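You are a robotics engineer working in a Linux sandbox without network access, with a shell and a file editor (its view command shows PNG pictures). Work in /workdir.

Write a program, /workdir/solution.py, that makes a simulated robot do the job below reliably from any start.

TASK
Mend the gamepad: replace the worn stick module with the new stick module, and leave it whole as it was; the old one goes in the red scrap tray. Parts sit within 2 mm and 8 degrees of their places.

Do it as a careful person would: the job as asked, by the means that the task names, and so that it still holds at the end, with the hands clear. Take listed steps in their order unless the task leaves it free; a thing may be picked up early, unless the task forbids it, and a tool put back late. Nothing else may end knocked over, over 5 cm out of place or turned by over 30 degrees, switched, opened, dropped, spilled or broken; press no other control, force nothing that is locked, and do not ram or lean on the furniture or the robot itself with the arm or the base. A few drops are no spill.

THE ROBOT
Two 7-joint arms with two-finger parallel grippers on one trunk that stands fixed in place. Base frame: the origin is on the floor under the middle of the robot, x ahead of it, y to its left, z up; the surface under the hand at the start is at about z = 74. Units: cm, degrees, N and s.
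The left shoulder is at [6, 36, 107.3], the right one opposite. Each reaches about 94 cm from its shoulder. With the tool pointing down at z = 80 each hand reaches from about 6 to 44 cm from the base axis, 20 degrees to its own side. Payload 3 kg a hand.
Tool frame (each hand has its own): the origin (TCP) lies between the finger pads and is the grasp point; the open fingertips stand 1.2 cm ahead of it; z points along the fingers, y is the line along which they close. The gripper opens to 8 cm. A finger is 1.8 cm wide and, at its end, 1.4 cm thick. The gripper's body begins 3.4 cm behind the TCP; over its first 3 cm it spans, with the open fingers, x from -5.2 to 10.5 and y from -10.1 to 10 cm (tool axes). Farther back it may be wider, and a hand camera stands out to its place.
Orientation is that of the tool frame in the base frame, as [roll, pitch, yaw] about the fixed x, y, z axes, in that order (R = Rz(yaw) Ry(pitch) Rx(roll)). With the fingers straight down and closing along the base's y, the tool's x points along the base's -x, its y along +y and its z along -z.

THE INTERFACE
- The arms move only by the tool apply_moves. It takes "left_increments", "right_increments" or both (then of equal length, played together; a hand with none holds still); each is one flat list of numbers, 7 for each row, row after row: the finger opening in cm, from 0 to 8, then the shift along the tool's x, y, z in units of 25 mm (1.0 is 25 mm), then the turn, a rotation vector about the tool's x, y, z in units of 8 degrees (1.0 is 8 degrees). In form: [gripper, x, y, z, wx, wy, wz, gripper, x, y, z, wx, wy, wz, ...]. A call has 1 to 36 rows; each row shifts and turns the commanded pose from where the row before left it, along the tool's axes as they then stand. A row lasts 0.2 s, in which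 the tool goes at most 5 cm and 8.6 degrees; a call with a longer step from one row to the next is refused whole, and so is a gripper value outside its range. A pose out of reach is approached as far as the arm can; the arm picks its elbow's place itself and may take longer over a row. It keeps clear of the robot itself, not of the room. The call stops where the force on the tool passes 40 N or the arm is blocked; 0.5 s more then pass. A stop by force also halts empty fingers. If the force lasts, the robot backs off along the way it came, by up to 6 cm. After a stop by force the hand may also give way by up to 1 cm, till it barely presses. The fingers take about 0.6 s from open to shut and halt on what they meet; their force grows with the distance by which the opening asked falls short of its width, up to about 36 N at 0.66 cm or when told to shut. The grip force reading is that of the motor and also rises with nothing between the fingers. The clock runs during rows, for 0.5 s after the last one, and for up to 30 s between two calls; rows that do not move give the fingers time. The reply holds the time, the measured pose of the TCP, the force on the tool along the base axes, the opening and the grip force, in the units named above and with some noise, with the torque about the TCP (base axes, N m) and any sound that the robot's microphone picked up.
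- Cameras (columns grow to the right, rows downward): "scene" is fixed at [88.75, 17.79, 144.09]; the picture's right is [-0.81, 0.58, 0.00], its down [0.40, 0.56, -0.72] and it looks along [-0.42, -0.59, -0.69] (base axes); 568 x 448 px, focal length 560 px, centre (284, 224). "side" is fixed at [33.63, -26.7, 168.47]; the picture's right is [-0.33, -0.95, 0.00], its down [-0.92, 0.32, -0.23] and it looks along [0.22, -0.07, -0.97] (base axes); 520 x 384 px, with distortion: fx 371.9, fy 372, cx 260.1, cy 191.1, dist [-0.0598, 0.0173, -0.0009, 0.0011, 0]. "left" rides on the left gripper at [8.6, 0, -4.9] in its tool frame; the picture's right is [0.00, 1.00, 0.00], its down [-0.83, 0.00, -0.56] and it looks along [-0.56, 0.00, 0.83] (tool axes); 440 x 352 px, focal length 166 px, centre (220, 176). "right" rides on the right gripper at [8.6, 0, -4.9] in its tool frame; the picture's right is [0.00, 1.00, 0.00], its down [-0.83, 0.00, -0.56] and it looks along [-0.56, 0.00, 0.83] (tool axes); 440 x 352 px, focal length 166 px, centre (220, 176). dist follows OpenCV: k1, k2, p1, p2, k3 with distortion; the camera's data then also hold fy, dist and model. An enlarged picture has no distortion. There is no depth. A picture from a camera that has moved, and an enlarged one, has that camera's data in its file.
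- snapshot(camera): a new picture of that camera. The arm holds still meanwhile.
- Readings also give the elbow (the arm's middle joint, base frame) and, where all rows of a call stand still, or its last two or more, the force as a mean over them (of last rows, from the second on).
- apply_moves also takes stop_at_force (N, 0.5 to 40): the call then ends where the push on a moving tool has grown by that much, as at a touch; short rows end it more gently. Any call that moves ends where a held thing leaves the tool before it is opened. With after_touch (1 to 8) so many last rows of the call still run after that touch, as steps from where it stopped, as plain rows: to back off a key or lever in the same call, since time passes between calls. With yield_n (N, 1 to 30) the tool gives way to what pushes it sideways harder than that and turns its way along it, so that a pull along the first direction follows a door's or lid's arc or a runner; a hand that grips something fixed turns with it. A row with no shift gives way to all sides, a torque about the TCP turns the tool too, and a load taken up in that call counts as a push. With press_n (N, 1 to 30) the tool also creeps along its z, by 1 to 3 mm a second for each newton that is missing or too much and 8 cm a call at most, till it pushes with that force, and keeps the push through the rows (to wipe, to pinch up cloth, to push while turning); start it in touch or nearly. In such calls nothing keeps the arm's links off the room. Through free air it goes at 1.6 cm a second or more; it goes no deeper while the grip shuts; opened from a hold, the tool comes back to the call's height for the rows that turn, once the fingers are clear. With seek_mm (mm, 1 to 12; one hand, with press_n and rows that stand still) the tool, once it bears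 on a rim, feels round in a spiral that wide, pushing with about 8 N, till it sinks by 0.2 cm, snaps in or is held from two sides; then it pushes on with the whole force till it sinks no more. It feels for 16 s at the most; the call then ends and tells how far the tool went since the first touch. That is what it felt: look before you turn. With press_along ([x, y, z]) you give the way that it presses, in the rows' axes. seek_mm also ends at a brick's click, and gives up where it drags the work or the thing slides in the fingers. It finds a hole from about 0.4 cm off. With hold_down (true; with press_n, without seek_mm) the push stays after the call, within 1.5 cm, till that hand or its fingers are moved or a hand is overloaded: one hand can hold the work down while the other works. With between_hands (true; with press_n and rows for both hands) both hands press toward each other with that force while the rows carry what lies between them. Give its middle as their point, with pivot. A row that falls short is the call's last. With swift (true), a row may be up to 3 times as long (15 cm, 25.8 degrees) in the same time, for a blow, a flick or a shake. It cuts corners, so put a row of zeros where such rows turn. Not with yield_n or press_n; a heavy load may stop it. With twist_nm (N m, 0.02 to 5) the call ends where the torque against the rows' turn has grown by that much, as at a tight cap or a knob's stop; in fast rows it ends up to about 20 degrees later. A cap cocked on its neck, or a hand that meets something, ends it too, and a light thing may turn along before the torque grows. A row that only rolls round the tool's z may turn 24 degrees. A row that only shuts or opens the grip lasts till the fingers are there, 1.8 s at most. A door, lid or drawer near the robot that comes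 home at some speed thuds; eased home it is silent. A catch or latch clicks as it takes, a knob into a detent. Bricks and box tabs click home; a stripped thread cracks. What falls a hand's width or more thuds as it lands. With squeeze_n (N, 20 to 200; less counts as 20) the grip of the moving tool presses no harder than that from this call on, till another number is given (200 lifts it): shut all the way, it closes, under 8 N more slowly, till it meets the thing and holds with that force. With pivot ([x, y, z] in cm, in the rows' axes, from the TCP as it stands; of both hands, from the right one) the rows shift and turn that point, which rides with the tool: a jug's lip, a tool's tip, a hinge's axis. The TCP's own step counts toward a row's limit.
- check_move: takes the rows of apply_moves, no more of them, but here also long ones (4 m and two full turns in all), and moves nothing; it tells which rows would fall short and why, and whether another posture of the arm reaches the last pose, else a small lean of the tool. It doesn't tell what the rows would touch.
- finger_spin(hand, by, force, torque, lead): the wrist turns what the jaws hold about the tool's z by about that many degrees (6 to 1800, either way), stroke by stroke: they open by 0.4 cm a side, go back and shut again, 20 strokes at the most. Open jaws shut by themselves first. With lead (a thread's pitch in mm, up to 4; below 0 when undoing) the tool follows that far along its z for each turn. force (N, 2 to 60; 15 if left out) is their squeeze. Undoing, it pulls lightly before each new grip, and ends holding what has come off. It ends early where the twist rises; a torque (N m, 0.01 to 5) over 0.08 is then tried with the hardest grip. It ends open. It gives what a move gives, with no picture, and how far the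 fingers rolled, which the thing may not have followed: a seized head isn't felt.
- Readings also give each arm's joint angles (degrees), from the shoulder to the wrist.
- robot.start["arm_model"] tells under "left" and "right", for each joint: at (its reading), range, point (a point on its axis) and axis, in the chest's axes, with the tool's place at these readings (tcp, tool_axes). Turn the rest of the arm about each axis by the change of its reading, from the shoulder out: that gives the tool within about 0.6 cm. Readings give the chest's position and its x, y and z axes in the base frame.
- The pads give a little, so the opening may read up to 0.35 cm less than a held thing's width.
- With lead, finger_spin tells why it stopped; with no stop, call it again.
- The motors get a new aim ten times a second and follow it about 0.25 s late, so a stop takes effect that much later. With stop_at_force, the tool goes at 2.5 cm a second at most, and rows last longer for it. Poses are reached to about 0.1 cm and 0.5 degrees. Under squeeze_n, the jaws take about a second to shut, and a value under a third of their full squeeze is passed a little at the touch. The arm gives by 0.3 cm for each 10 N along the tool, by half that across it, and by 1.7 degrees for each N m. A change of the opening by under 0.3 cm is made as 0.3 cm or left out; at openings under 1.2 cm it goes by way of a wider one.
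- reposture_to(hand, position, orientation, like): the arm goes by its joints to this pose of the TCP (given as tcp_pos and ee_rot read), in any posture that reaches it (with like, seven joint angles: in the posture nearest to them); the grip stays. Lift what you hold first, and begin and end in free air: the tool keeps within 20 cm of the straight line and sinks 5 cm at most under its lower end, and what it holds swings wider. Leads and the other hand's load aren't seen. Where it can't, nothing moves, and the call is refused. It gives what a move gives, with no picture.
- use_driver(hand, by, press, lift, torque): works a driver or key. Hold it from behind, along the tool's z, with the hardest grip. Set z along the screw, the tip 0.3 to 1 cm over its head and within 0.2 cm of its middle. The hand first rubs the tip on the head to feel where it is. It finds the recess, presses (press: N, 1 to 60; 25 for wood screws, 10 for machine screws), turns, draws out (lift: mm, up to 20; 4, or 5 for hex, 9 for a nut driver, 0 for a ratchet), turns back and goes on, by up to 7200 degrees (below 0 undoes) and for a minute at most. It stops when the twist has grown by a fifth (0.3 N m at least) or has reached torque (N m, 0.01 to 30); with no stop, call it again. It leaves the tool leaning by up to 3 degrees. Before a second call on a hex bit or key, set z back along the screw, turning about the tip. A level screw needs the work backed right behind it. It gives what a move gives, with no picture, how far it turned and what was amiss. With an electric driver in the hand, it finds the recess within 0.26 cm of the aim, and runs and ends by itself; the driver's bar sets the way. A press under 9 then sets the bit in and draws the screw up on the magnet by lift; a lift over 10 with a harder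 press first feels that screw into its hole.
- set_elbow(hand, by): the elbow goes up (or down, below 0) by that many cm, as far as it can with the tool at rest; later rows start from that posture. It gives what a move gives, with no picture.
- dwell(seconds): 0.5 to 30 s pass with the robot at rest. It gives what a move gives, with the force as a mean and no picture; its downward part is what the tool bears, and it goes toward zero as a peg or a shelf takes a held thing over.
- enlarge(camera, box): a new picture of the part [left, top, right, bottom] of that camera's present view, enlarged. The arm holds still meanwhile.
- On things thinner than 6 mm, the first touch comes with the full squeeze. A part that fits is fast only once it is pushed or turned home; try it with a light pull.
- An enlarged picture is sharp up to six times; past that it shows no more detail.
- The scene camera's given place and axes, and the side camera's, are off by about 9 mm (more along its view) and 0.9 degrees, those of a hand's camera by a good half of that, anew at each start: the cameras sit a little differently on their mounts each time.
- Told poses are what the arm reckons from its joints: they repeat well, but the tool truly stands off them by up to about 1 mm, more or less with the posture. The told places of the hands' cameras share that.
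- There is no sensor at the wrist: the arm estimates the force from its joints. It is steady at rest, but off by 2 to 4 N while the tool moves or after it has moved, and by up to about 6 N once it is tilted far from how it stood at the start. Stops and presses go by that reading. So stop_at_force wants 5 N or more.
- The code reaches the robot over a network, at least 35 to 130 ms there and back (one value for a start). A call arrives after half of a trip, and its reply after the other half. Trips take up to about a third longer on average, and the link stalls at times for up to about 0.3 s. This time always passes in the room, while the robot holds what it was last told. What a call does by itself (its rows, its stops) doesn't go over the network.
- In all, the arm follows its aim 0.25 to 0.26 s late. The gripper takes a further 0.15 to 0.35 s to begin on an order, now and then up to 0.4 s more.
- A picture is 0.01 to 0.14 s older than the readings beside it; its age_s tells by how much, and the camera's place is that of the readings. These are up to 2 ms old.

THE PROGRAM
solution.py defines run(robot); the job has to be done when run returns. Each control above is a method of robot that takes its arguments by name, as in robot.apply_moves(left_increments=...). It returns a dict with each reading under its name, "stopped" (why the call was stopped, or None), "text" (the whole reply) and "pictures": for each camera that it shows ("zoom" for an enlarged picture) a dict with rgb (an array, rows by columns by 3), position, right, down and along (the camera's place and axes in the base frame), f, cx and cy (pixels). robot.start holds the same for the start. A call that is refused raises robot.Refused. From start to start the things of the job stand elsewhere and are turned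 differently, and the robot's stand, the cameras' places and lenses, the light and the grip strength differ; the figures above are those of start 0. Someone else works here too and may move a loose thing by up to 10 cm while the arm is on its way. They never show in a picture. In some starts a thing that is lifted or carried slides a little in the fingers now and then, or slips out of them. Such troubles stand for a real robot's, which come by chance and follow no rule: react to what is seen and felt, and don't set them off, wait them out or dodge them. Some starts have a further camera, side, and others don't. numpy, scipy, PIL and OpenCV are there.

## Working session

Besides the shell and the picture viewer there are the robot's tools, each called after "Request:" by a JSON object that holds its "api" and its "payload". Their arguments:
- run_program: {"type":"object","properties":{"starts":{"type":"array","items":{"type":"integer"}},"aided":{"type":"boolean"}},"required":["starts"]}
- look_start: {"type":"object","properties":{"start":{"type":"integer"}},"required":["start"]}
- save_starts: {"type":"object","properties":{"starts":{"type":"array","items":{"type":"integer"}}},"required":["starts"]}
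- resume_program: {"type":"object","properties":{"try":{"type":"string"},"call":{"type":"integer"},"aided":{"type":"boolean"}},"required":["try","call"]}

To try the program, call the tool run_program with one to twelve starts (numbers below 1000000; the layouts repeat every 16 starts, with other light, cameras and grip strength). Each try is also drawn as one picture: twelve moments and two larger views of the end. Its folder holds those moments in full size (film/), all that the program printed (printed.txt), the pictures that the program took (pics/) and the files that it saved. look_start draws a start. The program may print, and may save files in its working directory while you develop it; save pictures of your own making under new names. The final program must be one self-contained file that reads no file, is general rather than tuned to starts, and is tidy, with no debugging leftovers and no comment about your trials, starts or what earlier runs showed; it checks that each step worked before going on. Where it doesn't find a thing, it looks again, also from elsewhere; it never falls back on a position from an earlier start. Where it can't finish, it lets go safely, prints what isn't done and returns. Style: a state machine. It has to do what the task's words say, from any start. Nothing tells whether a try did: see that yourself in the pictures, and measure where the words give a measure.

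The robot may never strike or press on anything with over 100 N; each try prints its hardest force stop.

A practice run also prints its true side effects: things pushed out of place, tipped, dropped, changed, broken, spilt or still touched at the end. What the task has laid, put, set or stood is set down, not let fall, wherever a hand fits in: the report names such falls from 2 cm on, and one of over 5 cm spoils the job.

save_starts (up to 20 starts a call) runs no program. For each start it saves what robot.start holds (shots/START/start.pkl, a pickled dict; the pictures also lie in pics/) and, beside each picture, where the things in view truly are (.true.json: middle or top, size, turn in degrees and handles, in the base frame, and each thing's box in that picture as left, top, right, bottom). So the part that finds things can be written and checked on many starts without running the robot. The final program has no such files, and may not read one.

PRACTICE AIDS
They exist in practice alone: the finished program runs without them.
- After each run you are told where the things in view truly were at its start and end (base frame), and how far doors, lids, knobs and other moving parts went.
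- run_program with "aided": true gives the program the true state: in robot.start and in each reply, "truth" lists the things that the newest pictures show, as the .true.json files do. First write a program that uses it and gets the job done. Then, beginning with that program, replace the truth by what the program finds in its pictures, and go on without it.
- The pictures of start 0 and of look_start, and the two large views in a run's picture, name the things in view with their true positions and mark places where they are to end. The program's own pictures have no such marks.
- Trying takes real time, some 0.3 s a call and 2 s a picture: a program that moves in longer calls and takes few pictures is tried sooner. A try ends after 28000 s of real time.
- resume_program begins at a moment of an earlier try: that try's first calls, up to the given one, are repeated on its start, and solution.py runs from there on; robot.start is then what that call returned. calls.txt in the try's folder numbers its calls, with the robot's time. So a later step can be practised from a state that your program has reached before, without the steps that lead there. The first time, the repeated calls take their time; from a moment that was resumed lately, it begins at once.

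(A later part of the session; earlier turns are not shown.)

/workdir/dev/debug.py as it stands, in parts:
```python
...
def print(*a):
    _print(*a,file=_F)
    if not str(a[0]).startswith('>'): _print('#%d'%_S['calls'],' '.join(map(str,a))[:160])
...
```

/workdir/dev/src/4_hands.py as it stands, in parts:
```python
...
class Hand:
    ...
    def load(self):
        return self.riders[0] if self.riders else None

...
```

```bash
cd /workdir; cat dev/verdict.py; python dev/verdict.py <<'EOF'
300 | 59.6 -24.3 -97 | 60.9 -22.5 -97 | 61.6 -24.5 -97 | 60.9 -22.5 -98 | 60.4 -26.3 -97 | 62.7 -19.8 -110 | 43.0 -28.0 | 42.9 -28.2
301 | 42.0 -33.7 -98 | 43.4 -32.0 -98 | 44.0 -34.0 -98 | 43.4 -32.0 -90 | 42.8 -35.8 -98 | 45.2 -29.3 -98 | 57.4 -22.9 | 57.4 -23.0
302 | 72.5 -29.1 -90 | 73.6 -27.2 -89 | 74.5 -29.1 -90 | 73.6 -27.2 -90 | 73.6 -31.0 -86 | 75.1 -24.3 -90 | 56.3 -23.3 | 56.4 -23.2
303 | 51.5 -30.8 -117 | 53.3 -29.6 -117 | 53.3 -31.7 -117 | 53.3 -29.6 -116 | 51.6 -33.0 -117 | 55.9 -27.7 -117 | 45.1 -9.4 | 45.0 -9.5
304 | 47.9 -26.3 -104 | 49.4 -24.7 -104 | 49.8 -26.8 -104 | 49.4 -24.7 -124 | 48.5 -28.4 -104 | 51.6 -22.2 -104 | 65.6 -31.8 | 65.8 -31.8
305 | 57.8 -29.8 -92 | 58.9 -27.9 -92 | 59.7 -29.8 -92 | 58.9 -27.9 -92 | 58.8 -31.7 -92 | 60.5 -25.0 -92 | 55.1 -9.3 | 55.0 -9.5
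306 | 60.7 -32.2 -109 | 62.3 -30.7 -110 | 62.5 -32.8 -110 | 62.3 -30.7 -110 | 61.1 -34.3 -110 | 64.7 -28.5 -110 | 52.2 -12.9 | 52.0 -13.0
307 | 67.5 -40.3 -99 | 68.9 -38.6 -98 | 69.5 -40.6 -99 | 68.9 -38.6 -99 | 68.3 -42.3 -63 | 70.8 -36.0 -99 | 59.5 -18.9 | 59.5 -19.1
308 | 48.9 -36.4 -89 | 49.9 -34.5 -89 | 50.8 -36.4 -89 | 49.9 -34.5 -89 | 50.0 -38.3 -89 | 51.4 -31.6 -90 | 44.9 -9.3 | 45.0 -9.5
309 | 68.7 -41.6 -118 | 70.5 -40.4 -118 | 70.4 -42.5 -118 | 70.5 -40.4 -118 | 68.8 -43.8 -118 | 73.2 -38.5 -118 | 55.9 -24.3 | 56.0 -24.2
310 | 50.7 -35.6 -84 | 51.5 -33.5 -84 | 52.6 -35.3 -84 | 51.5 -33.5 -84 | 52.0 -37.3 -84 | 52.7 -30.5 -84 | 53.5 -19.5 | 53.4 -19.7
311 | 60.1 -38.7 -47 | 59.6 -36.6 -47 | 61.5 -37.3 -47 | 59.6 -36.6 -47 | 62.2 -39.3 -47 | 58.7 -33.4 -48 | 57.2 -15.2 | 57.4 -15.4
EOF
ls runs/127_start300/pics | head -100 | tr '\n' ' '; ls runs/127_start300/film
```

```text
"""stdin: one line a try: start | shell x y yaw | module | plate | cap | cap | disc | worn x y | tray x y"""
import sys,numpy as np
HOME=dict(module=(-1.9,-0.9),plate=(0,0),capL=(-1.9,-0.9),capR=(1.9,-0.9),disc=(-4.8,0.6))
def rot(a): a=np.radians(a); return np.array([[np.cos(a),-np.sin(a)],[np.sin(a),np.cos(a)]])
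for line in sys.stdin:
    f=[np.array(x.split(),float) for x in line.split('|')]
    sh=f[1]; out=[]
    for (n,h),p in zip(HOME.items(),f[2:7]):
        extra={'plate':0}.get(n,0)
        want=sh[:2]+rot(sh[2])@(np.array(h)+[0,1.97])
        out.append((np.linalg.norm(p[:2]-want),abs((p[2]-sh[2]+180)%360-180)))
    o=np.array(out)
    print(int(f[0][0]),'worst mm %.1f'%(10*o[:,0].max()),'worst deg %.0f'%o[:,1].max(),'worn off tray middle cm %.1f'%np.linalg.norm(f[7]-f[8]))
300 worst mm 0.6 worst deg 13 worn off tray middle cm 0.2
301 worst mm 0.8 worst deg 8 worn off tray middle cm 0.1
302 worst mm 0.3 worst deg 4 worn off tray middle cm 0.1
303 worst mm 0.7 worst deg 1 worn off tray middle cm 0.1
304 worst mm 0.8 worst deg 20 worn off tray middle cm 0.2
305 worst mm 1.0 worst deg 0 worn off tray middle cm 0.2
306 worst mm 0.8 worst deg 1 worn off tray middle cm 0.2
307 worst mm 0.6 worst deg 36 worn off tray middle cm 0.2
308 worst mm 0.8 worst deg 1 worn off tray middle cm 0.2
309 worst mm 0.7 worst deg 0 worn off tray middle cm 0.1
310 worst mm 1.2 worst deg 0 worn off tray middle cm 0.2
311 worst mm 0.7 worst deg 1 worn off tray middle cm 0.3
000_left.json 000_left.png 000_right.json 000_right.png 000_scene.json 000_scene.png 000_side.json 000_side.png 010_right.json 010_right.png 019_right.json 019_right.png 026_right.json 026_right.png 052_zoom.json 052_zoom.png 058_zoom.json 058_zoom.png 068_zoom.json 068_zoom.png 075_zoom.json 075_zoom.png 080_zoom.json 080_zoom.png 087_zoom.json 087_zoom.png 097_right.json 097_right.png 105_zoom.json 105_zoom.png 126_zoom.json 126_zoom.png 135_right.json 135_right.png 144_zoom.json 144_zoom.png 160_zoom.json 160_zoom.png 171_zoom.json 171_zoom.png 178_right.json 178_right.png 190_zoom.json 190_zoom.png 205_zoom.json 205_zoom.png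 213_zoom.json 213_zoom.png 220_right.json 220_right.png 234_zoom.json 234_zoom.png 258_zoom.json 258_zoom.png 268_zoom.json 268_zoom.png 280_right.json 280_right.png 290_zoom.json 290_zoom.png 316_zoom.json 316_zoom.png 328_zoom.json 328_zoom.png 345_right.json 345_right.png 353_zoom.json 353_zoom.png 360_right.json 360_right.png 373_zoom.json 373_zoom.png 401_zoom.json 401_zoom.png 415_zoom.json 415_zoom.png 428_right.json 428_right.png 440_zoom.json 440_zoom.png 455_zoom.json 455_zoom.png 456_zoom.json 456_zoom.png 462_zoom.json 462_zoom.png 470_zoom.json 470_zoom.png 478_right.json 478_right.png 491_zoom.json 491_zoom.png 509_zoom.json 509_zoom.png 512_zoom.json 512_zoom.png 526_zoom.json 526_zoom.png 534_right.json 534_right.png 00_0s.png
01_35s.png
02_73s.png
03_108s.png
04_151s.png
05_214s.png
06_300s.png
07_415s.png
08_581s.png
09_679s.png
10_793s.png
11_890s.png
```

View /workdir/runs/127_start307/film.png

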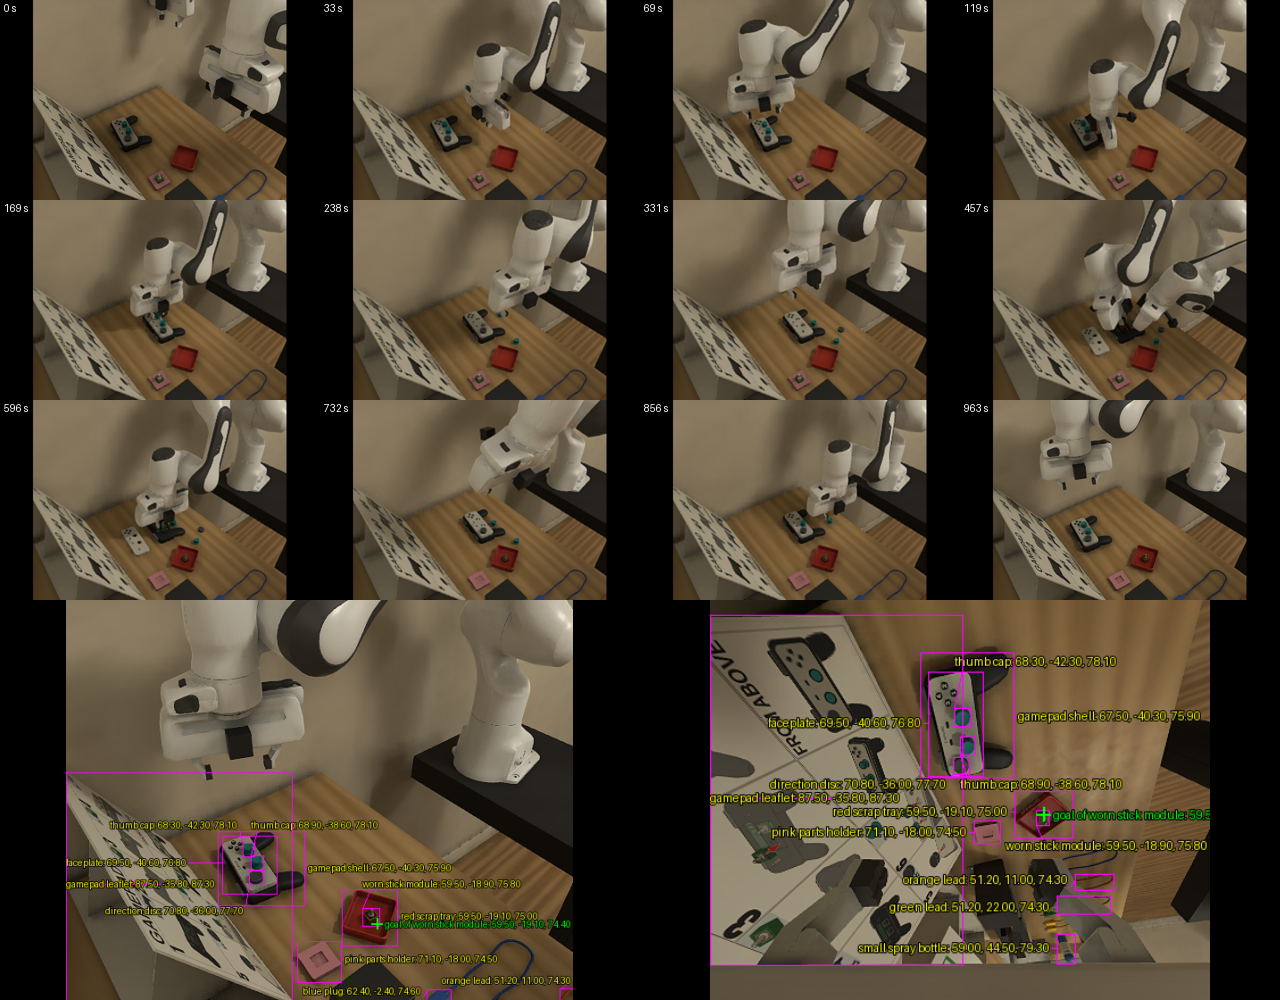

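```bash
cd /workdir; python - <<'EOF'
from PIL import Image
import numpy as np
d='runs/127_start300/pics/'
names=['135_right','144_zoom','160_zoom','171_zoom','190_zoom','205_zoom','213_zoom','087_zoom']
import glob
z=sorted(glob.glob(d+'*_zoom.png'))
print([x[-12:-9] for x in z])
pick=[d+n+'.png' for n in ['126_zoom','160_zoom','171_zoom','205_zoom','213_zoom']]+[z[-1]]
ims=[Image.open(p).convert('RGB') for p in pick]
print([i.size for i in ims])
W,H=440,352
o=Image.new('RGB',(3*W,2*H))
for k,i in enumerate(ims):
    a=np.asarray(i.resize((W,H))).astype(float); a=255*(a/255)**0.6
    o.paste(Image.fromarray(a.astype('u1')),((k%3)*W,(k//3)*H))
o.save('dev/round_check.png')
EOF
```

```text
['052', '058', '068', '075', '080', '087', '105', '126', '144', '160', '171', '190', '205', '213', '234', '258', '268', '290', '316', '328', '353', '373', '401', '415', '440', '455', '456', '462', '470', '491', '509', '512', '526', '545', '559', '560', '574', '589', '598', '599', '613', '629', '641', '642', '655', '671', '688', '709', '716']
[(440, 352), (440, 352), (440, 352), (440, 352), (440, 352), (440, 352)]
```

View /workdir/dev/round_check.png

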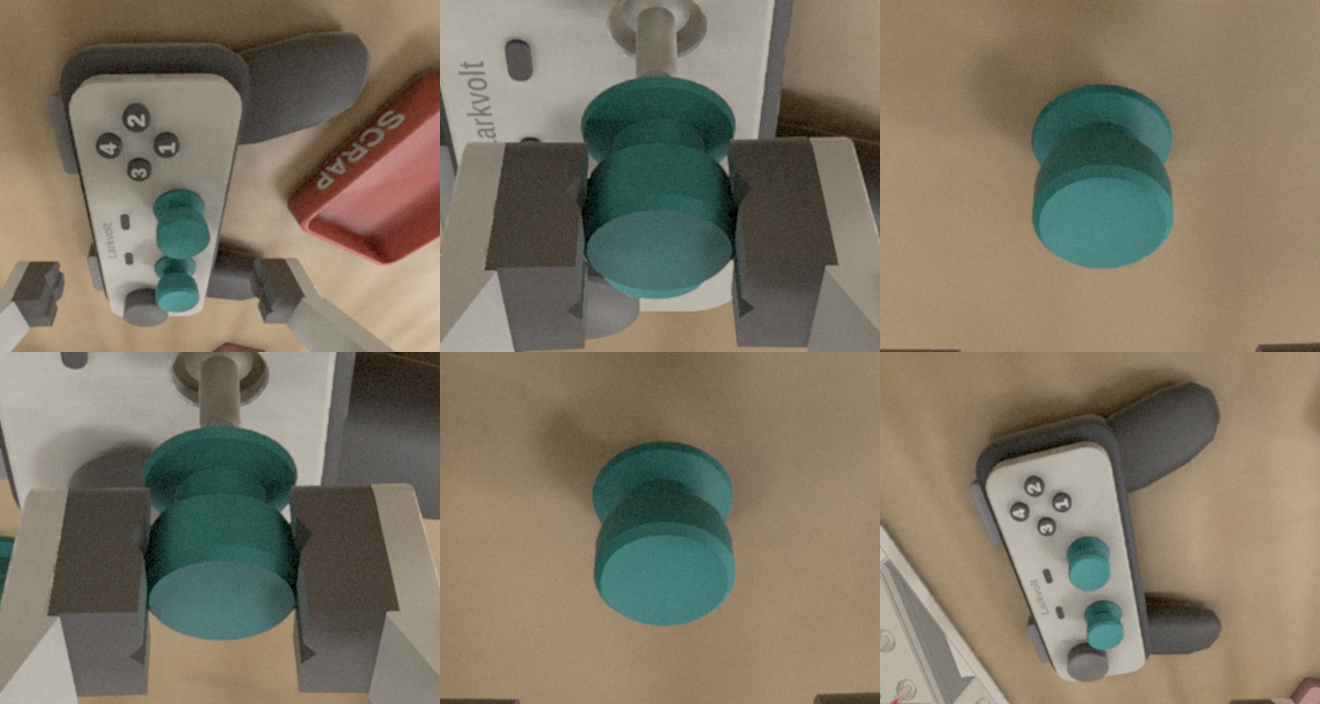

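```bash
cd /workdir; python - <<'EOF'
import json,glob,numpy as np
from PIL import Image
for run in ['127_start300','127_start304','127_start307']:
    print('==',run)
    for p in sorted(glob.glob(f'runs/{run}/pics/*_zoom.json')):
        j=json.load(open(p))
        if j['f']<700: continue
        pos,r,d,a=[np.array(j[k]) for k in('position','right','down','along')]
        ray=a+r*(220-j['cx'])/j['f']+d*(176-j['cy'])/j['f']
        im=np.asarray(Image.open(p.replace('.json','.png')).convert('RGB')).astype(float)
        c=im[160:200,200:240].mean((0,1)); edge=im[170:190,10:30].mean((0,1))
        wood=edge[0]>edge[2]*1.25
        if not wood: continue
        kind='cap' if c[1]>c[0]*1.3 else 'disc' if abs(c[0]-c[2])<0.2*c[0] else '?'
        t=(75-pos[2])/ray[2]
        print(p[-13:-10],kind,np.round((pos+t*ray)[:2],1),'yaw of picture',round(np.degrees(np.arctan2(r[1],r[0]))))
EOF
```

```text
== 127_start300
171 cap [ 60.2 -16. ] yaw of picture 178
205 cap [ 54.5 -18.3] yaw of picture 178
213 cap [ 54.4 -15.1] yaw of picture 178
258 ? [ 47.  -12.1] yaw of picture -140
268 disc [ 46.6 -15.2] yaw of picture -95
545 disc [ 45.9 -15.5] yaw of picture -137
560 disc [ 56.4 -17. ] yaw of picture 178
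589 cap [ 54.3 -15.1] yaw of picture 178
599 cap [ 54.8 -18.4] yaw of picture 177
629 cap [ 60.2 -16.1] yaw of picture 178
== 127_start304
170 cap [ 49.7 -24.6] yaw of picture 178
178 cap [ 45.1 -41.3] yaw of picture 178
211 cap [ 49.9 -20.8] yaw of picture 178
219 cap [ 40.7 -28.4] yaw of picture 178
265 ? [ 43.5 -14.7] yaw of picture -140
274 disc [ 51.8 -15.6] yaw of picture -140
455 ? [ 60.8 -18.4] yaw of picture 156
679 disc [ 51.1 -15.5] yaw of picture 178
694 disc [ 50.9 -18.7] yaw of picture 177
730 cap [ 38.8 -34.3] yaw of picture -122
740 cap [ 37.8 -33.8] yaw of picture -122
749 cap [ 40.2 -28.4] yaw of picture -123
773 cap [ 39.8 -28.6] yaw of picture 178
788 cap [ 49.4 -20.5] yaw of picture 177
795 cap [ 49.2 -22.2] yaw of picture 177
822 cap [ 45.1 -41.3] yaw of picture 178
== 127_start307
165 cap [ 57.2 -32.1] yaw of picture 172
173 cap [ 45.8 -36.9] yaw of picture 171
205 cap [ 57.9 -28.2] yaw of picture 172
213 cap [ 50.9 -22.7] yaw of picture 172
261 ? [ 52.4 -21.4] yaw of picture -146
270 disc [ 45.9 -26.5] yaw of picture -146
284 ? [ 46.6 -36.1] yaw of picture 180
285 cap [ 52.1 -33.9] yaw of picture 180
442 ? [ 69.9 -16.8] yaw of picture -126
456 ? [57.9 -8.9] yaw of picture -128
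470 ? [58.1 -9.3] yaw of picture -180
480 ? [57.6 -9.1] yaw of picture 171
577 disc [ 45.1 -26.5] yaw of picture 171
592 ? [ 59.6 -26.7] yaw of picture 171
622 cap [ 50.9 -22.7] yaw of picture 171
636 cap [ 57.9 -27.9] yaw of picture 171
665 cap [ 50.7 -34.5] yaw of picture 111
676 cap [ 51.9 -34.1] yaw of picture 111
685 cap [ 44.8 -31.5] yaw of picture 111
708 cap [ 45.4 -31.7] yaw of picture 171
723 cap [ 57.4 -31.8] yaw of picture 171
```

View /workdir/runs/127_start304/film.png

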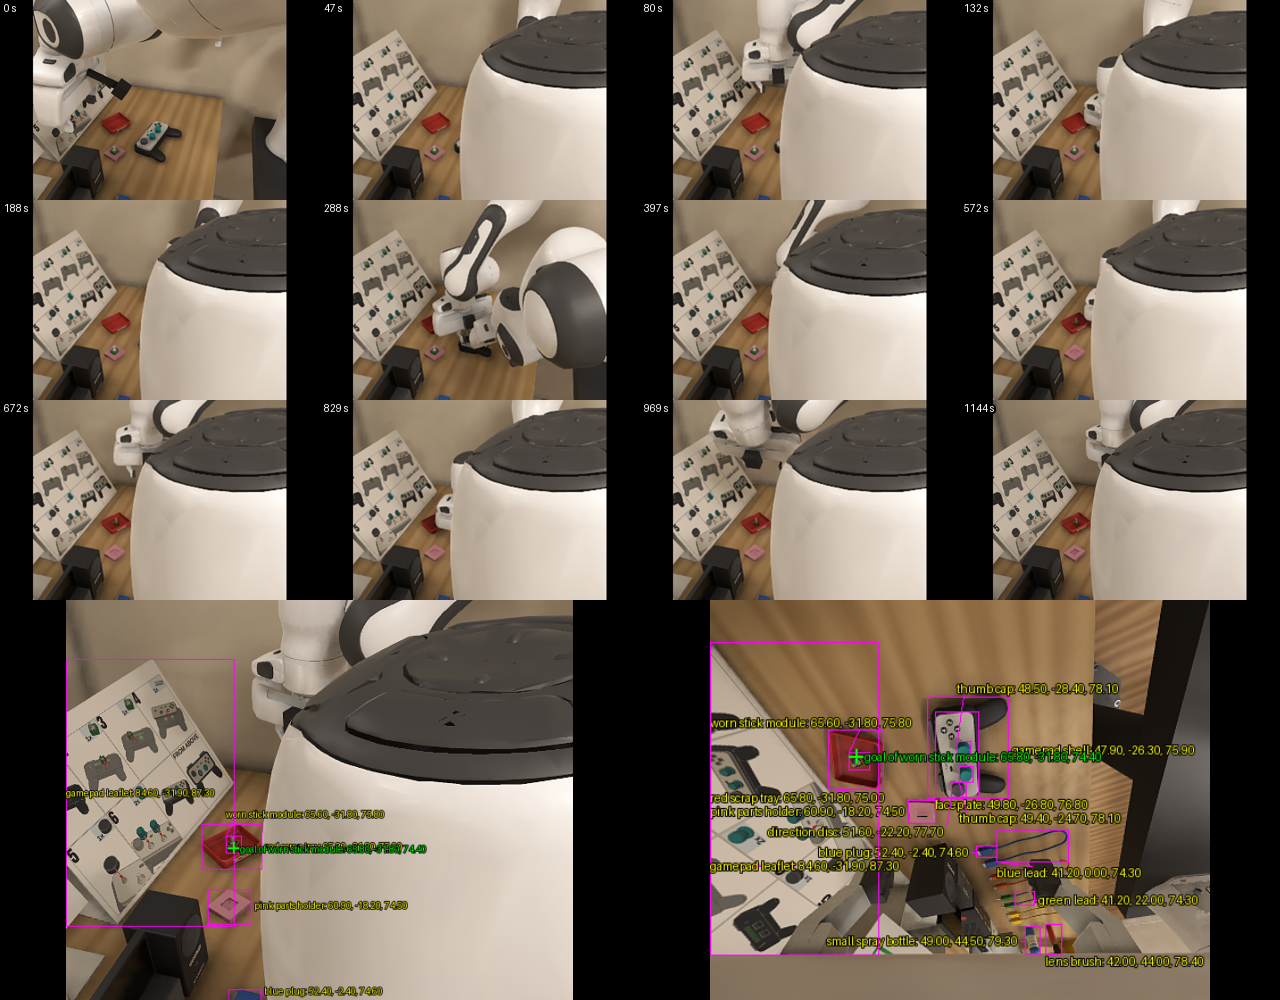

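Request:
{"api": "run_program", "payload": {"starts": [312,313,314,315,316,317,318,319,320,321,322,323], "aided": false}}

```text
start 312: the program ran to its end; ended at 728 s after 554 calls; force stops 0; side effects: none; picture: runs/128_start312/film.png
truly, at the start (base frame, cm): gamepad shell middle [60.9, -33.0, 75.9], turned -85.0 degrees; stick module middle [66.6, -17.9, 76.0], turned -88.0 degrees; faceplate middle [62.9, -32.8, 76.8], turned -85.0 degrees; thumb cap middle [61.8, -31.0, 78.1], turned -85.0 degrees; thumb cap middle [62.1, -34.8, 78.1], turned -85.0 degrees; direction disc middle [63.1, -28.0, 77.7], turned -85.0 degrees; red scrap tray top [60.0, -9.5, 74.4], turned 90.0 degrees; blue plug middle [62.4, 2.6, 74.6], turned -90.0 degrees; blue plug middle [62.4, 7.4, 74.6], turned -90.0 degrees; blue lead middle [51.2, 5.0, 74.3]; red scrap tray middle [60.0, -9.5, 75.0], turned -90.0 degrees; orange plug middle [62.4, 13.6, 74.5], turned -90.0 degrees; orange lead middle [51.2, 16.0, 74.3]; orange plug middle [62.4, 18.4, 74.5], turned -90.0 degrees; pink parts holder middle [66.6, -17.9, 74.5], turned -88.0 degrees; green plug middle [62.7, 24.6, 74.6], turned -90.0 degrees
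truly, at the end (base frame, cm): gamepad shell middle [60.7, -33.2, 75.9], turned -85.0 degrees; stick module middle [61.7, -31.3, 76.8], turned -85.0 degrees; faceplate middle [62.7, -33.1, 76.8], turned -85.0 degrees; thumb cap middle [61.7, -31.3, 78.1], turned -85.0 degrees; thumb cap middle [62.0, -35.0, 78.1], turned -85.0 degrees; direction disc middle [62.9, -28.2, 77.7], turned -85.0 degrees; worn stick module middle [60.2, -9.4, 75.8], turned -116.0 degrees; red scrap tray top [60.0, -9.5, 74.4], turned 90.0 degrees; gamepad leaflet middle [87.2, -30.0, 87.3], turned -87.0 degrees; pink parts holder middle [66.7, -17.9, 74.5], turned -88.0 degrees; red scrap tray middle [60.0, -9.5, 75.0], turned -90.0 degrees; green lead middle [51.2, 27.0, 74.3]; lens brush middle [52.0, 49.0, 78.4], turned -90.0 degrees; orange lead middle [51.2, 16.0, 74.3]; blue plug middle [62.4, 2.6, 74.6], turned -90.0 degrees

start 313: the program ran to its end; ended at 1001 s after 795 calls; force stops 0; side effects: none; picture: runs/128_start313/film.png
truly, at the start (base frame, cm): gamepad shell middle [53.7, -44.4, 75.9], turned -80.0 degrees; stick module middle [63.0, -28.7, 76.0], turned -98.0 degrees; faceplate middle [55.6, -44.0, 76.8], turned -80.0 degrees; thumb cap middle [54.4, -42.3, 78.1], turned -80.0 degrees; thumb cap middle [55.1, -46.0, 78.1], turned -80.0 degrees; direction disc middle [55.4, -39.2, 77.7], turned -80.0 degrees; red scrap tray top [48.2, -21.3, 74.4], turned -87.0 degrees; blue plug middle [47.4, -2.6, 74.6], turned -90.0 degrees; blue plug middle [47.5, -7.4, 74.6], turned -90.0 degrees; orange plug middle [47.4, 3.6, 74.5], turned -90.0 degrees; wiring chart middle [79.4, 11.5, 92.8], turned -90.0 degrees; orange plug middle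 [47.4, 8.4, 74.5], turned -90.0 degrees; blue lead middle [36.2, -5.0, 74.3]; red scrap tray middle [48.2, -21.3, 75.0], turned 93.0 degrees; green plug middle [47.7, 14.6, 74.6], turned -90.0 degrees; orange lead middle [36.2, 6.0, 74.3]
truly, at the end (base frame, cm): gamepad shell middle [53.8, -44.5, 75.9], turned -80.0 degrees; stick module middle [54.5, -42.4, 76.8], turned -80.0 degrees; faceplate middle [55.7, -44.1, 76.8], turned -80.0 degrees; thumb cap middle [54.5, -42.4, 78.1], turned -81.0 degrees; thumb cap middle [55.2, -46.1, 78.1], turned -81.0 degrees; direction disc middle [55.5, -39.3, 77.7], turned -80.0 degrees; worn stick module middle [48.3, -21.2, 75.8], turned -123.0 degrees; red scrap tray top [48.2, -21.3, 74.4], turned -87.0 degrees; gamepad leaflet middle [79.5, -37.0, 87.3], turned -91.0 degrees; pink parts holder middle [63.0, -28.7, 74.5], turned -98.0 degrees; small spray bottle middle [44.0, 39.5, 79.3], turned -90.0 degrees; red scrap tray middle [48.2, -21.3, 75.0], turned 93.0 degrees; green lead middle [36.2, 17.0, 74.3]; green plug middle [47.7, 19.4, 74.6], turned -90.0 degrees; green plug middle [47.7, 14.6, 74.6], turned -90.0 degrees; orange lead middle [36.2, 6.0, 74.3]

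start 314: the program ran to its end; ended at 854 s after 636 calls; force stops 0; side effects: none; picture: runs/128_start314/film.png
truly, at the start (base frame, cm): gamepad shell middle [69.0, -42.3, 75.9], turned -21.0 degrees; stick module middle [78.5, -17.3, 76.0], turned -90.0 degrees; faceplate middle [69.7, -40.5, 76.8], turned -21.0 degrees; thumb cap middle [67.6, -40.6, 78.1], turned -21.0 degrees; thumb cap middle [71.2, -42.0, 78.1], turned -21.0 degrees; direction disc middle [65.4, -38.2, 77.7], turned -21.0 degrees; red scrap tray top [65.0, -14.5, 74.4], turned 90.0 degrees; blue lead middle [56.2, 0.0, 74.3]; blue plug middle [67.4, -2.4, 74.6], turned -90.0 degrees; blue plug middle [67.4, 2.4, 74.6], turned -90.0 degrees; orange lead middle [56.2, 11.0, 74.3]; orange plug middle [67.4, 8.6, 74.5], turned -90.0 degrees; red scrap tray middle [65.0, -14.5, 75.0], turned -90.0 degrees; orange plug middle [67.4, 13.4, 74.5], turned -90.0 degrees; green plug middle [67.7, 19.6, 74.6], turned -90.0 degrees; green lead middle [56.2, 22.0, 74.3]
truly, at the end (base frame, cm): gamepad shell middle [68.9, -42.4, 75.9], turned -21.0 degrees; stick module middle [67.5, -40.7, 76.8], turned -20.0 degrees; faceplate middle [69.6, -40.6, 76.8], turned -21.0 degrees; thumb cap middle [67.5, -40.7, 78.1], turned -21.0 degrees; thumb cap middle [71.0, -42.1, 78.1], turned -21.0 degrees; direction disc middle [65.3, -38.3, 77.7], turned -21.0 degrees; worn stick module middle [65.1, -14.4, 75.8], turned -122.0 degrees; red scrap tray top [65.0, -14.5, 74.4], turned 90.0 degrees; pink parts holder middle [78.5, -17.3, 74.5], turned -90.0 degrees; red scrap tray middle [65.0, -14.5, 75.0], turned -90.0 degrees; gamepad leaflet middle [101.8, -33.1, 87.3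], turned -85.0 degrees; lens brush middle [57.0, 44.0, 78.4], turned -90.0 degrees; green lead middle [56.2, 22.0, 74.3]

start 315: the program ran to its end; ended at 838 s after 650 calls; force stops 0; side effects: none; picture: runs/128_start315/film.png
truly, at the start (base frame, cm): gamepad shell middle [62.6, -32.9, 75.9], turned -39.0 degrees; stick module middle [65.4, -15.4, 76.0], turned -74.0 degrees; faceplate middle [63.9, -31.4, 76.8], turned -39.0 degrees; thumb cap middle [61.9, -30.8, 78.1], turned -39.0 degrees; thumb cap middle [64.8, -33.3, 78.1], turned -39.0 degrees; direction disc middle [60.6, -27.8, 77.7], turned -39.0 degrees; red scrap tray top [53.2, -14.4, 74.4], turned 83.0 degrees; blue plug middle [57.4, 2.6, 74.6], turned -90.0 degrees; blue plug middle [57.4, 7.4, 74.6], turned -90.0 degrees; orange plug middle [57.4, 13.6, 74.5], turned -90.0 degrees; orange plug middle [57.4, 18.4, 74.5], turned -90.0 degrees; blue lead middle [46.2, 5.0, 74.3]; pink parts holder middle [65.4, -15.4, 74.5], turned -74.0 degrees; wiring chart middle [89.4, 21.5, 92.8], turned -90.0 degrees; red scrap tray middle [53.2, -14.4, 75.0], turned -97.0 degrees; green plug middle [57.7, 24.6, 74.6], turned -90.0 degrees
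truly, at the end (base frame, cm): gamepad shell middle [62.1, -32.7, 75.9], turned -40.0 degrees; stick module middle [61.3, -30.7, 76.8], turned -40.0 degrees; faceplate middle [63.4, -31.2, 76.8], turned -40.0 degrees; thumb cap middle [61.3, -30.7, 78.1], turned -42.0 degrees; thumb cap middle [64.3, -33.1, 78.1], turned -40.0 degrees; direction disc middle [60.1, -27.7, 77.7], turned -40.0 degrees; worn stick module middle [53.1, -14.4, 75.8], turned -93.0 degrees; red scrap tray top [53.2, -14.4, 74.4], turned 83.0 degrees; pink parts holder middle [65.4, -15.4, 74.5], turned -74.0 degrees; red scrap tray middle [53.2, -14.4, 75.0], turned -97.0 degrees; gamepad leaflet middle [90.0, -23.4, 87.3], turned -96.0 degrees; green lead middle [46.2, 27.0, 74.3]; lens brush middle [47.0, 49.0, 78.4], turned -90.0 degrees; orange lead middle [46.2, 16.0, 74.3]; small spray bottle middle [54.0, 49.5, 79.3], turned -90.0 degrees; green plug middle [57.7, 29.4, 74.6], turned -90.0 degrees
park: something lies under the direction disc

start 316: the program ran to its end; ended at 1048 s after 787 calls; force stops 0; side effects: none; picture: runs/128_start316/film.png
truly, at the start (base frame, cm): gamepad shell middle [59.3, -24.1, 75.9], turned -97.0 degrees; stick module middle [48.1, -5.4, 76.0], turned -119.0 degrees; faceplate middle [61.3, -24.3, 76.8], turned -97.0 degrees; thumb cap middle [60.6, -22.3, 78.1], turned -97.0 degrees; thumb cap middle [60.2, -26.1, 78.1], turned -97.0 degrees; direction disc middle [62.4, -19.6, 77.7], turned -97.0 degrees; red scrap tray top [42.9, -28.2, 74.4], turned -121.0 degrees; wiring chart middle [79.4, 21.5, 92.8], turned -90.0 degrees; blue plug middle [47.4, 2.6, 74.6], turned -90.0 degrees; blue plug middle [47.4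, 7.4, 74.6], turned -90.0 degrees; pink parts holder middle [48.1, -5.4, 74.5], turned -119.0 degrees; red scrap tray middle [42.9, -28.2, 75.0], turned 59.0 degrees; orange plug middle [47.4, 13.6, 74.5], turned -90.0 degrees; orange plug middle [47.4, 18.4, 74.5], turned -90.0 degrees; blue lead middle [36.2, 5.0, 74.3]; green plug middle [47.7, 24.6, 74.6], turned -90.0 degrees
truly, at the end (base frame, cm): gamepad shell middle [58.9, -23.9, 75.9], turned -96.0 degrees; stick module middle [60.2, -22.1, 76.8], turned -97.0 degrees; faceplate middle [60.9, -24.1, 76.8], turned -96.0 degrees; thumb cap middle [60.2, -22.1, 78.1], turned -96.0 degrees; thumb cap middle [59.8, -25.9, 78.1], turned -96.0 degrees; direction disc middle [62.0, -19.4, 77.7], turned -17.0 degrees; worn stick module middle [42.7, -28.2, 75.8], turned -93.0 degrees; red scrap tray top [42.9, -28.2, 74.4], turned -121.0 degrees; gamepad leaflet middle [80.2, -29.0, 87.3], turned -91.0 degrees; red scrap tray middle [42.9, -28.2, 75.0], turned 59.0 degrees; pink parts holder middle [48.1, -5.4, 74.5], turned -119.0 degrees; green lead middle [36.2, 27.0, 74.3]; orange lead middle [36.2, 16.0, 74.3]; green plug middle [47.7, 29.4, 74.6], turned -90.0 degrees; green plug middle [47.7, 24.6, 74.6], turned -90.0 degrees; small spray bottle middle [44.0, 49.5, 79.3], turned -90.0 degrees
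take_off: the left cap did not come off
fit: the direction disc has slipped

start 317: the program ran to its end; ended at 949 s after 694 calls; force stops 0; side effects: none; picture: runs/128_start317/film.png
truly, at the start (base frame, cm): gamepad shell middle [42.2, -33.7, 75.9], turned -98.0 degrees; stick module middle [44.3, -15.0, 76.0], turned -115.0 degrees; faceplate middle [44.2, -34.0, 76.8], turned -98.0 degrees; thumb cap middle [43.6, -32.0, 78.1], turned -98.0 degrees; thumb cap middle [43.1, -35.8, 78.1], turned -98.0 degrees; direction disc middle [45.4, -29.3, 77.7], turned -98.0 degrees; red scrap tray top [57.4, -23.0, 74.4], turned 83.0 degrees; blue plug middle [47.4, 2.6, 74.6], turned -90.0 degrees; blue plug middle [47.4, 7.4, 74.6], turned -90.0 degrees; blue lead middle [36.2, 5.0, 74.3]; orange plug middle [47.4, 13.6, 74.5], turned -90.0 degrees; pink parts holder middle [44.3, -15.0, 74.5], turned -115.0 degrees; orange plug middle [47.4, 18.4, 74.5], turned -90.0 degrees; orange lead middle [36.2, 16.0, 74.3]; red scrap tray middle [57.4, -23.0, 75.0], turned -97.0 degrees; green plug middle [47.7, 24.6, 74.6], turned -90.0 degrees
truly, at the end (base frame, cm): gamepad shell middle [42.4, -33.5, 75.9], turned -99.0 degrees; stick module middle [43.8, -31.7, 76.8], turned -99.0 degrees; faceplate middle [44.4, -33.8, 76.8], turned -99.0 degrees; thumb cap middle [43.8, -31.7, 78.1], turned -99.0 degrees; thumb cap middle [43.2, -35.5, 78.1], turned -99.0 degrees; direction disc middle [45.8, -29.1, 77.7], turned -99.0 degrees; worn stick module middle [57.5, -22.9, 75.8], turned -99.0 degrees; red scrap tray top [57.4, -23.0, 74.4], turned 83.0 degrees; red scrap tray middle [57.4, -23.0, 75.0], turned -97.0 degrees; pink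 parts holder middle [44.3, -15.0, 74.5], turned -115.0 degrees; green lead middle [36.2, 27.0, 74.3]; lens brush middle [37.0, 49.0, 78.4], turned -90.0 degrees; orange lead middle [36.2, 16.0, 74.3]; green plug middle [47.7, 29.4, 74.6], turned -90.0 degrees; small spray bottle middle [44.0, 49.5, 79.3], turned -90.0 degrees; green plug middle [47.7, 24.6, 74.6], turned -90.0 degrees
take_off: the left cap did not come off

start 318: the program ran to its end; ended at 1023 s after 801 calls; force stops 0; side effects: none; picture: runs/128_start318/film.png
truly, at the start (base frame, cm): gamepad shell middle [72.4, -28.4, 75.9], turned -89.0 degrees; stick module middle [63.0, -12.0, 76.0], turned -93.0 degrees; faceplate middle [74.4, -28.4, 76.8], turned -89.0 degrees; thumb cap middle [73.4, -26.5, 78.1], turned -89.0 degrees; thumb cap middle [73.5, -30.3, 78.1], turned -89.0 degrees; direction disc middle [74.9, -23.6, 77.7], turned -89.0 degrees; red scrap tray top [56.4, -23.2, 74.4], turned 159.0 degrees; wiring chart middle [89.4, 16.5, 92.8], turned -90.0 degrees; blue plug middle [57.4, 2.4, 74.6], turned -90.0 degrees; orange plug middle [57.4, 8.6, 74.5], turned -90.0 degrees; blue plug middle [57.4, -2.4, 74.6], turned -90.0 degrees; orange plug middle [57.4, 13.4, 74.5], turned -90.0 degrees; pink parts holder middle [63.0, -12.0, 74.5], turned -93.0 degrees; green plug middle [57.7, 19.6, 74.6], turned -90.0 degrees; blue lead middle [46.2, 0.0, 74.3]; orange lead middle [46.2, 11.0, 74.3]
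truly, at the end (base frame, cm): gamepad shell middle [72.6, -28.7, 75.9], turned -90.0 degrees; stick module middle [73.7, -26.8, 76.8], turned -90.0 degrees; faceplate middle [74.6, -28.7, 76.8], turned -90.0 degrees; thumb cap middle [73.7, -26.8, 78.1], turned -89.0 degrees; thumb cap middle [73.7, -30.6, 78.1], turned -94.0 degrees; direction disc middle [75.1, -23.9, 77.7], turned -90.0 degrees; worn stick module middle [56.5, -23.0, 75.8], turned -92.0 degrees; red scrap tray top [56.4, -23.2, 74.4], turned 159.0 degrees; gamepad leaflet middle [92.3, -31.9, 87.3], turned -88.0 degrees; red scrap tray middle [56.4, -23.2, 75.0], turned -21.0 degrees; pink parts holder middle [63.0, -12.0, 74.5], turned -93.0 degrees; lens brush middle [47.0, 44.0, 78.4], turned -90.0 degrees; green lead middle [46.2, 22.0, 74.3]; blue plug middle [57.4, -2.4, 74.6], turned -90.0 degrees; orange lead middle [46.2, 11.0, 74.3]; green plug middle [57.7, 24.4, 74.6], turned -90.0 degrees

start 319: the program ran to its end; ended at 2865 s after 2009 calls; force stops 1, the hardest at 40 N; side effects: none; picture: runs/128_start319/film.png
truly, at the start (base frame, cm): gamepad shell middle [51.7, -30.6, 75.9], turned -117.0 degrees; stick module middle [57.0, -14.7, 76.0], turned -91.0 degrees; faceplate middle [53.4, -31.5, 76.8], turned -117.0 degrees; thumb cap middle [53.5, -29.4, 78.1], turned -117.0 degrees; thumb cap middle [51.7, -32.7, 78.1], turned -117.0 degrees; direction disc middle [56.2, -27.5, 77.7], turned -117.0 degrees; red scrap tray top [45.0, -9.5, 74.4], turned 90.0 degrees; blue plug middle [47.4, 2.6, 74.6], turned -90.0 degrees; blue plug middle [47.4, 7.4, 74.6], turned -90.0 degrees; red scrap tray middle [45.0, -9.5, 75.0], turned -90.0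 degrees; orange plug middle [47.4, 13.6, 74.5], turned -90.0 degrees; blue lead middle [36.2, 5.0, 74.3]; pink parts holder middle [57.0, -14.7, 74.5], turned -91.0 degrees; orange plug middle [47.4, 18.4, 74.5], turned -90.0 degrees; orange lead middle [36.2, 16.0, 74.3]; green plug middle [47.7, 24.6, 74.6], turned -90.0 degrees
truly, at the end (base frame, cm): gamepad shell middle [50.9, -32.9, 75.9], turned -92.0 degrees; stick module middle [52.1, -31.0, 76.8], turned -93.0 degrees; stick module middle [51.9, -34.8, 76.8], turned -91.0 degrees; faceplate middle [52.9, -33.0, 76.8], turned -93.0 degrees; thumb cap middle [52.1, -31.0, 78.1], turned -93.0 degrees; thumb cap middle [61.2, -39.7, 74.9], turned -115.0 degrees; direction disc middle [53.7, -28.2, 77.7], turned -93.0 degrees; worn stick module middle [45.0, -9.3, 75.8], turned -123.0 degrees; red scrap tray top [45.0, -9.5, 74.4], turned 90.0 degrees; gamepad leaflet middle [81.3, -29.8, 87.3], turned -93.0 degrees; green lead middle [36.2, 27.0, 74.3]; pink parts holder middle [56.9, -14.7, 74.5], turned -91.0 degrees; orange lead middle [36.2, 16.0, 74.3]; green plug middle [47.7, 29.4, 74.6], turned -90.0 degrees; green plug middle [47.7, 24.6, 74.6], turned -90.0 degrees; small spray bottle middle [44.0, 49.5, 79.3], turned -90.0 degrees
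fit: the right cap has slipped
fit: the right cap did not find its seat
fit: the right cap did not find its seat
fit: the right cap has shifted in the fingers
fit: the right cap has shifted in the fingers
fit: the right cap did not find its seat
fit: the right cap did not find its seat
fit: the right cap did not find its seat
fit: the right cap has shifted in the fingers
fit: the right cap did not find its seat
fit: the right cap has shifted in the fingers
fit: the right cap has shifted in the fingers
fit: the right cap did not find its seat
fit: the right cap has shifted in the fingers
fit: the right cap did not find its seat
fit: the right cap did not find its seat
fit: the right cap did not find its seat
fit: the right cap did not find its seat
fit: the right cap has shifted in the fingers
fit: the right cap did not find its seat
fit: the right cap did not find its seat
fit: the right cap has shifted in the fingers
fit: the right cap has shifted in the fingers
fit: the right cap has shifted in the fingers
fit: the right cap has shifted in the fingers
fit: the right cap did not find its seat
not done: the right cap is not on the pad
not done: the gamepad is not back in its place

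start 320: the program ran to its end; ended at 856 s after 672 calls; force stops 0; side effects: none; picture: runs/128_start320/film.png
truly, at the start (base frame, cm): gamepad shell middle [48.5, -26.6, 75.9], turned -104.0 degrees; stick module middle [60.9, -18.2, 76.0], turned -112.0 degrees; faceplate middle [50.5, -27.1, 76.8], turned -104.0 degrees; thumb cap middle [50.0, -25.0, 78.1], turned -104.0 degrees; thumb cap middle [49.1, -28.7, 78.1], turned -104.0 degrees; direction disc middle [52.2, -22.6, 77.7], turned -104.0 degrees; red scrap tray top [65.8, -31.8, 74.4], turned 56.0 degrees; blue plug middle [52.4, -2.4, 74.6], turned -90.0 degrees; blue plug middle [52.4, 2.4, 74.6], turned -90.0 degrees; orange plug middle [52.4, 8.6, 74.5], turned -90.0 degrees; blue lead middle [41.2, 0.0, 74.3]; orange plug middle [52.4, 13.4, 74.5], turned -90.0 degrees; orange lead middle [41.2, 11.0, 74.3]; green plug middle [52.7, 19.6, 74.6], turned -90.0 degrees; pink parts holder middle [60.9, -18.2, 74.5], turned -112.0 degrees; wiring chart middle [84.4, 16.5, 92.8], turned -90.0 degrees
truly, at the end (base frame, cm): gamepad shell middle [48.8, -26.8, 75.9], turned -105.0 degrees; stick module middle [50.3, -25.3, 76.8], turned -104.0 degrees; faceplate middle [50.7, -27.4, 76.8], turned -105.0 degrees; thumb cap middle [50.3, -25.3, 78.1], turned -105.0 degrees; thumb cap middle [49.4, -29.0, 78.1], turned -105.0 degrees; direction disc middle [52.5, -22.9, 77.7], turned -106.0 degrees; worn stick module middle [65.9, -31.8, 75.8], turned -153.0 degrees; red scrap tray top [65.8, -31.8, 74.4], turned 56.0 degrees; pink parts holder middle [60.9, -18.2, 74.5], turned -112.0 degrees; red scrap tray middle [65.8, -31.8, 75.0], turned -124.0 degrees;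 lens brush middle [42.0, 44.0, 78.4], turned -90.0 degrees; blue plug middle [52.4, -2.4, 74.6], turned -90.0 degrees; green lead middle [41.2, 22.0, 74.3]; gamepad leaflet middle [84.6, -31.9, 87.3], turned -94.0 degrees; small spray bottle middle [49.0, 44.5, 79.3], turned -90.0 degrees; blue lead middle [41.2, 0.0, 74.3]

start 321: the program ran to its end; ended at 877 s after 628 calls; force stops 0; side effects: none; picture: runs/128_start321/film.png
truly, at the start (base frame, cm): gamepad shell middle [57.9, -29.5, 75.9], turned -93.0 degrees; stick module middle [74.2, -14.2, 76.0], turned -85.0 degrees; faceplate middle [59.9, -29.6, 76.8], turned -93.0 degrees; thumb cap middle [59.1, -27.7, 78.1], turned -93.0 degrees; thumb cap middle [58.9, -31.4, 78.1], turned -93.0 degrees; direction disc middle [60.8, -24.8, 77.7], turned -93.0 degrees; red scrap tray top [55.0, -9.5, 74.4], turned 90.0 degrees; blue plug middle [57.4, 2.6, 74.6], turned -90.0 degrees; blue plug middle [57.4, 7.4, 74.6], turned -90.0 degrees; red scrap tray middle [55.0, -9.5, 75.0], turned -90.0 degrees; orange plug middle [57.4, 13.6, 74.5], turned -90.0 degrees; pink parts holder middle [74.2, -14.2, 74.5], turned -85.0 degrees; wiring chart middle [89.4, 21.5, 92.8], turned -90.0 degrees; blue lead middle [46.2, 5.0, 74.3]; orange plug middle [57.4, 18.4, 74.5], turned -90.0 degrees; orange lead middle [46.2, 16.0, 74.3]
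truly, at the end (base frame, cm): gamepad shell middle [58.1, -29.6, 75.9], turned -94.0 degrees; stick module middle [59.3, -27.7, 76.8], turned -94.0 degrees; faceplate middle [60.1, -29.7, 76.8], turned -94.0 degrees; thumb cap middle [59.3, -27.7, 78.1], turned -94.0 degrees; thumb cap middle [59.1, -31.5, 78.1], turned -94.0 degrees; direction disc middle [61.0, -24.9, 77.7], turned -101.0 degrees; worn stick module middle [55.1, -9.4, 75.8], turned -124.0 degrees; red scrap tray top [55.0, -9.5, 74.4], turned 90.0 degrees; red scrap tray middle [55.0, -9.5, 75.0], turned -90.0 degrees; pink parts holder middle [74.2, -14.2, 74.5], turned -85.0 degrees; gamepad leaflet middle [90.8, -28.9, 87.3], turned -98.0 degrees; green lead middle [46.2, 27.0, 74.3]; lens brush middle [47.0, 49.0, 78.4], turned -90.0 degrees; orange lead middle [46.2, 16.0, 74.3]; blue plug middle [57.4, 2.6, 74.6], turned -90.0 degrees; small spray bottle middle [54.0, 49.5, 79.3], turned -90.0 degrees
take_up: the direction disc has been moved

start 322: the program ran to its end; ended at 1021 s after 757 calls; force stops 0; side effects: none; picture: runs/128_start322/film.png
truly, at the start (base frame, cm): gamepad shell middle [60.4, -31.9, 75.9], turned -108.0 degrees; stick module middle [64.2, -17.3, 76.0], turned -109.0 degrees; faceplate middle [62.3, -32.5, 76.8], turned -108.0 degrees; thumb cap middle [62.1, -30.4, 78.1], turned -108.0 degrees; thumb cap middle [60.8, -34.0, 78.1], turned -108.0 degrees; direction disc middle [64.4, -28.1, 77.7], turned -108.0 degrees; red scrap tray top [52.0, -13.0, 74.4], turned 16.0 degrees; blue plug middle [52.4, 2.6, 74.6], turned -90.0 degrees; blue plug middle [52.4, 7.4, 74.6], turned -90.0 degrees; red scrap tray middle [52.0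, -13.0, 75.0], turned -164.0 degrees; blue lead middle [41.2, 5.0, 74.3]; orange plug middle [52.4, 13.6, 74.5], turned -90.0 degrees; pink parts holder middle [64.2, -17.3, 74.5], turned -109.0 degrees; orange plug middle [52.4, 18.4, 74.5], turned -90.0 degrees; orange lead middle [41.2, 16.0, 74.3]; green plug middle [52.7, 24.6, 74.6], turned -90.0 degrees
truly, at the end (base frame, cm): gamepad shell middle [60.7, -31.7, 75.9], turned -109.0 degrees; stick module middle [62.4, -30.3, 76.8], turned -109.0 degrees; faceplate middle [62.6, -32.4, 76.8], turned -110.0 degrees; thumb cap middle [62.4, -30.3, 78.1], turned -110.0 degrees; thumb cap middle [61.1, -33.9, 78.1], turned -101.0 degrees; direction disc middle [64.8, -28.1, 77.7], turned -110.0 degrees; worn stick module middle [52.1, -12.8, 75.8], turned -93.0 degrees; red scrap tray top [52.0, -13.0, 74.4], turned 16.0 degrees; pink parts holder middle [64.2, -17.3, 74.5], turned -109.0 degrees; gamepad leaflet middle [86.9, -27.4, 87.3], turned -94.0 degrees; red scrap tray middle [52.0, -13.0, 75.0], turned -164.0 degrees; green lead middle [41.2, 27.0, 74.3]; lens brush middle [42.0, 49.0, 78.4], turned -90.0 degrees; orange lead middle [41.2, 16.0, 74.3]; green plug middle [52.7, 29.4, 74.6], turned -90.0 degrees; small spray bottle middle [49.0, 49.5, 79.3], turned -90.0 degrees
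take_off: the left cap did not come off
take_up: the right cap has been moved

start 323: the program ran to its end; ended at 1127 s after 852 calls; force stops 0; side effects: none; picture: runs/128_start323/film.png
truly, at the start (base frame, cm): gamepad shell middle [67.4, -40.4, 75.9], turned -100.0 degrees; stick module middle [71.1, -18.0, 76.0], turned -96.0 degrees; faceplate middle [69.4, -40.7, 76.8], turned -100.0 degrees; thumb cap middle [68.8, -38.7, 78.1], turned -100.0 degrees; thumb cap middle [68.2, -42.4, 78.1], turned -100.0 degrees; direction disc middle [70.8, -36.1, 77.7], turned -100.0 degrees; red scrap tray top [59.5, -19.1, 74.4], turned -149.0 degrees; blue lead middle [51.2, 0.0, 74.3]; orange lead middle [51.2, 11.0, 74.3]; blue plug middle [62.4, -2.4, 74.6], turned -90.0 degrees; red scrap tray middle [59.5, -19.1, 75.0], turned 31.0 degrees; blue plug middle [62.4, 2.4, 74.6], turned -90.0 degrees; orange plug middle [62.4, 8.6, 74.5], turned -90.0 degrees; orange plug middle [62.4, 13.4, 74.5], turned -90.0 degrees; green lead middle [51.2, 22.0, 74.3]
truly, at the end (base frame, cm): gamepad shell middle [67.1, -40.4, 75.9], turned -101.0 degrees; stick module middle [68.5, -38.7, 76.8], turned 170.0 degrees; faceplate middle [69.0, -40.8, 76.8], turned -101.0 degrees; thumb cap middle [68.5, -38.7, 78.1], turned -101.0 degrees; thumb cap middle [67.8, -42.5, 78.1], turned -101.0 degrees; direction disc middle [70.5, -36.2, 77.7], turned -101.0 degrees; worn stick module middle [59.6, -19.0, 75.8], turned -100.0 degrees; red scrap tray top [59.5, -19.1, 74.4], turned -149.0 degrees; gamepad leaflet middle [87.5, -35.8, 87.3], turned -91.0 degrees; red scrap tray middle [59.5, -19.1, 75.0], turned 31.0 degrees; pink parts holder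 middle [71.1, -18.0, 74.5], turned -96.0 degrees; lens brush middle [52.0, 44.0, 78.4], turned -90.0 degrees; green lead middle [51.2, 22.0, 74.3]; small spray bottle middle [59.0, 44.5, 79.3], turned -90.0 degrees; orange lead middle [51.2, 11.0, 74.3]
take_up: the new module is not where it was
return_pad: the gamepad has slipped
```

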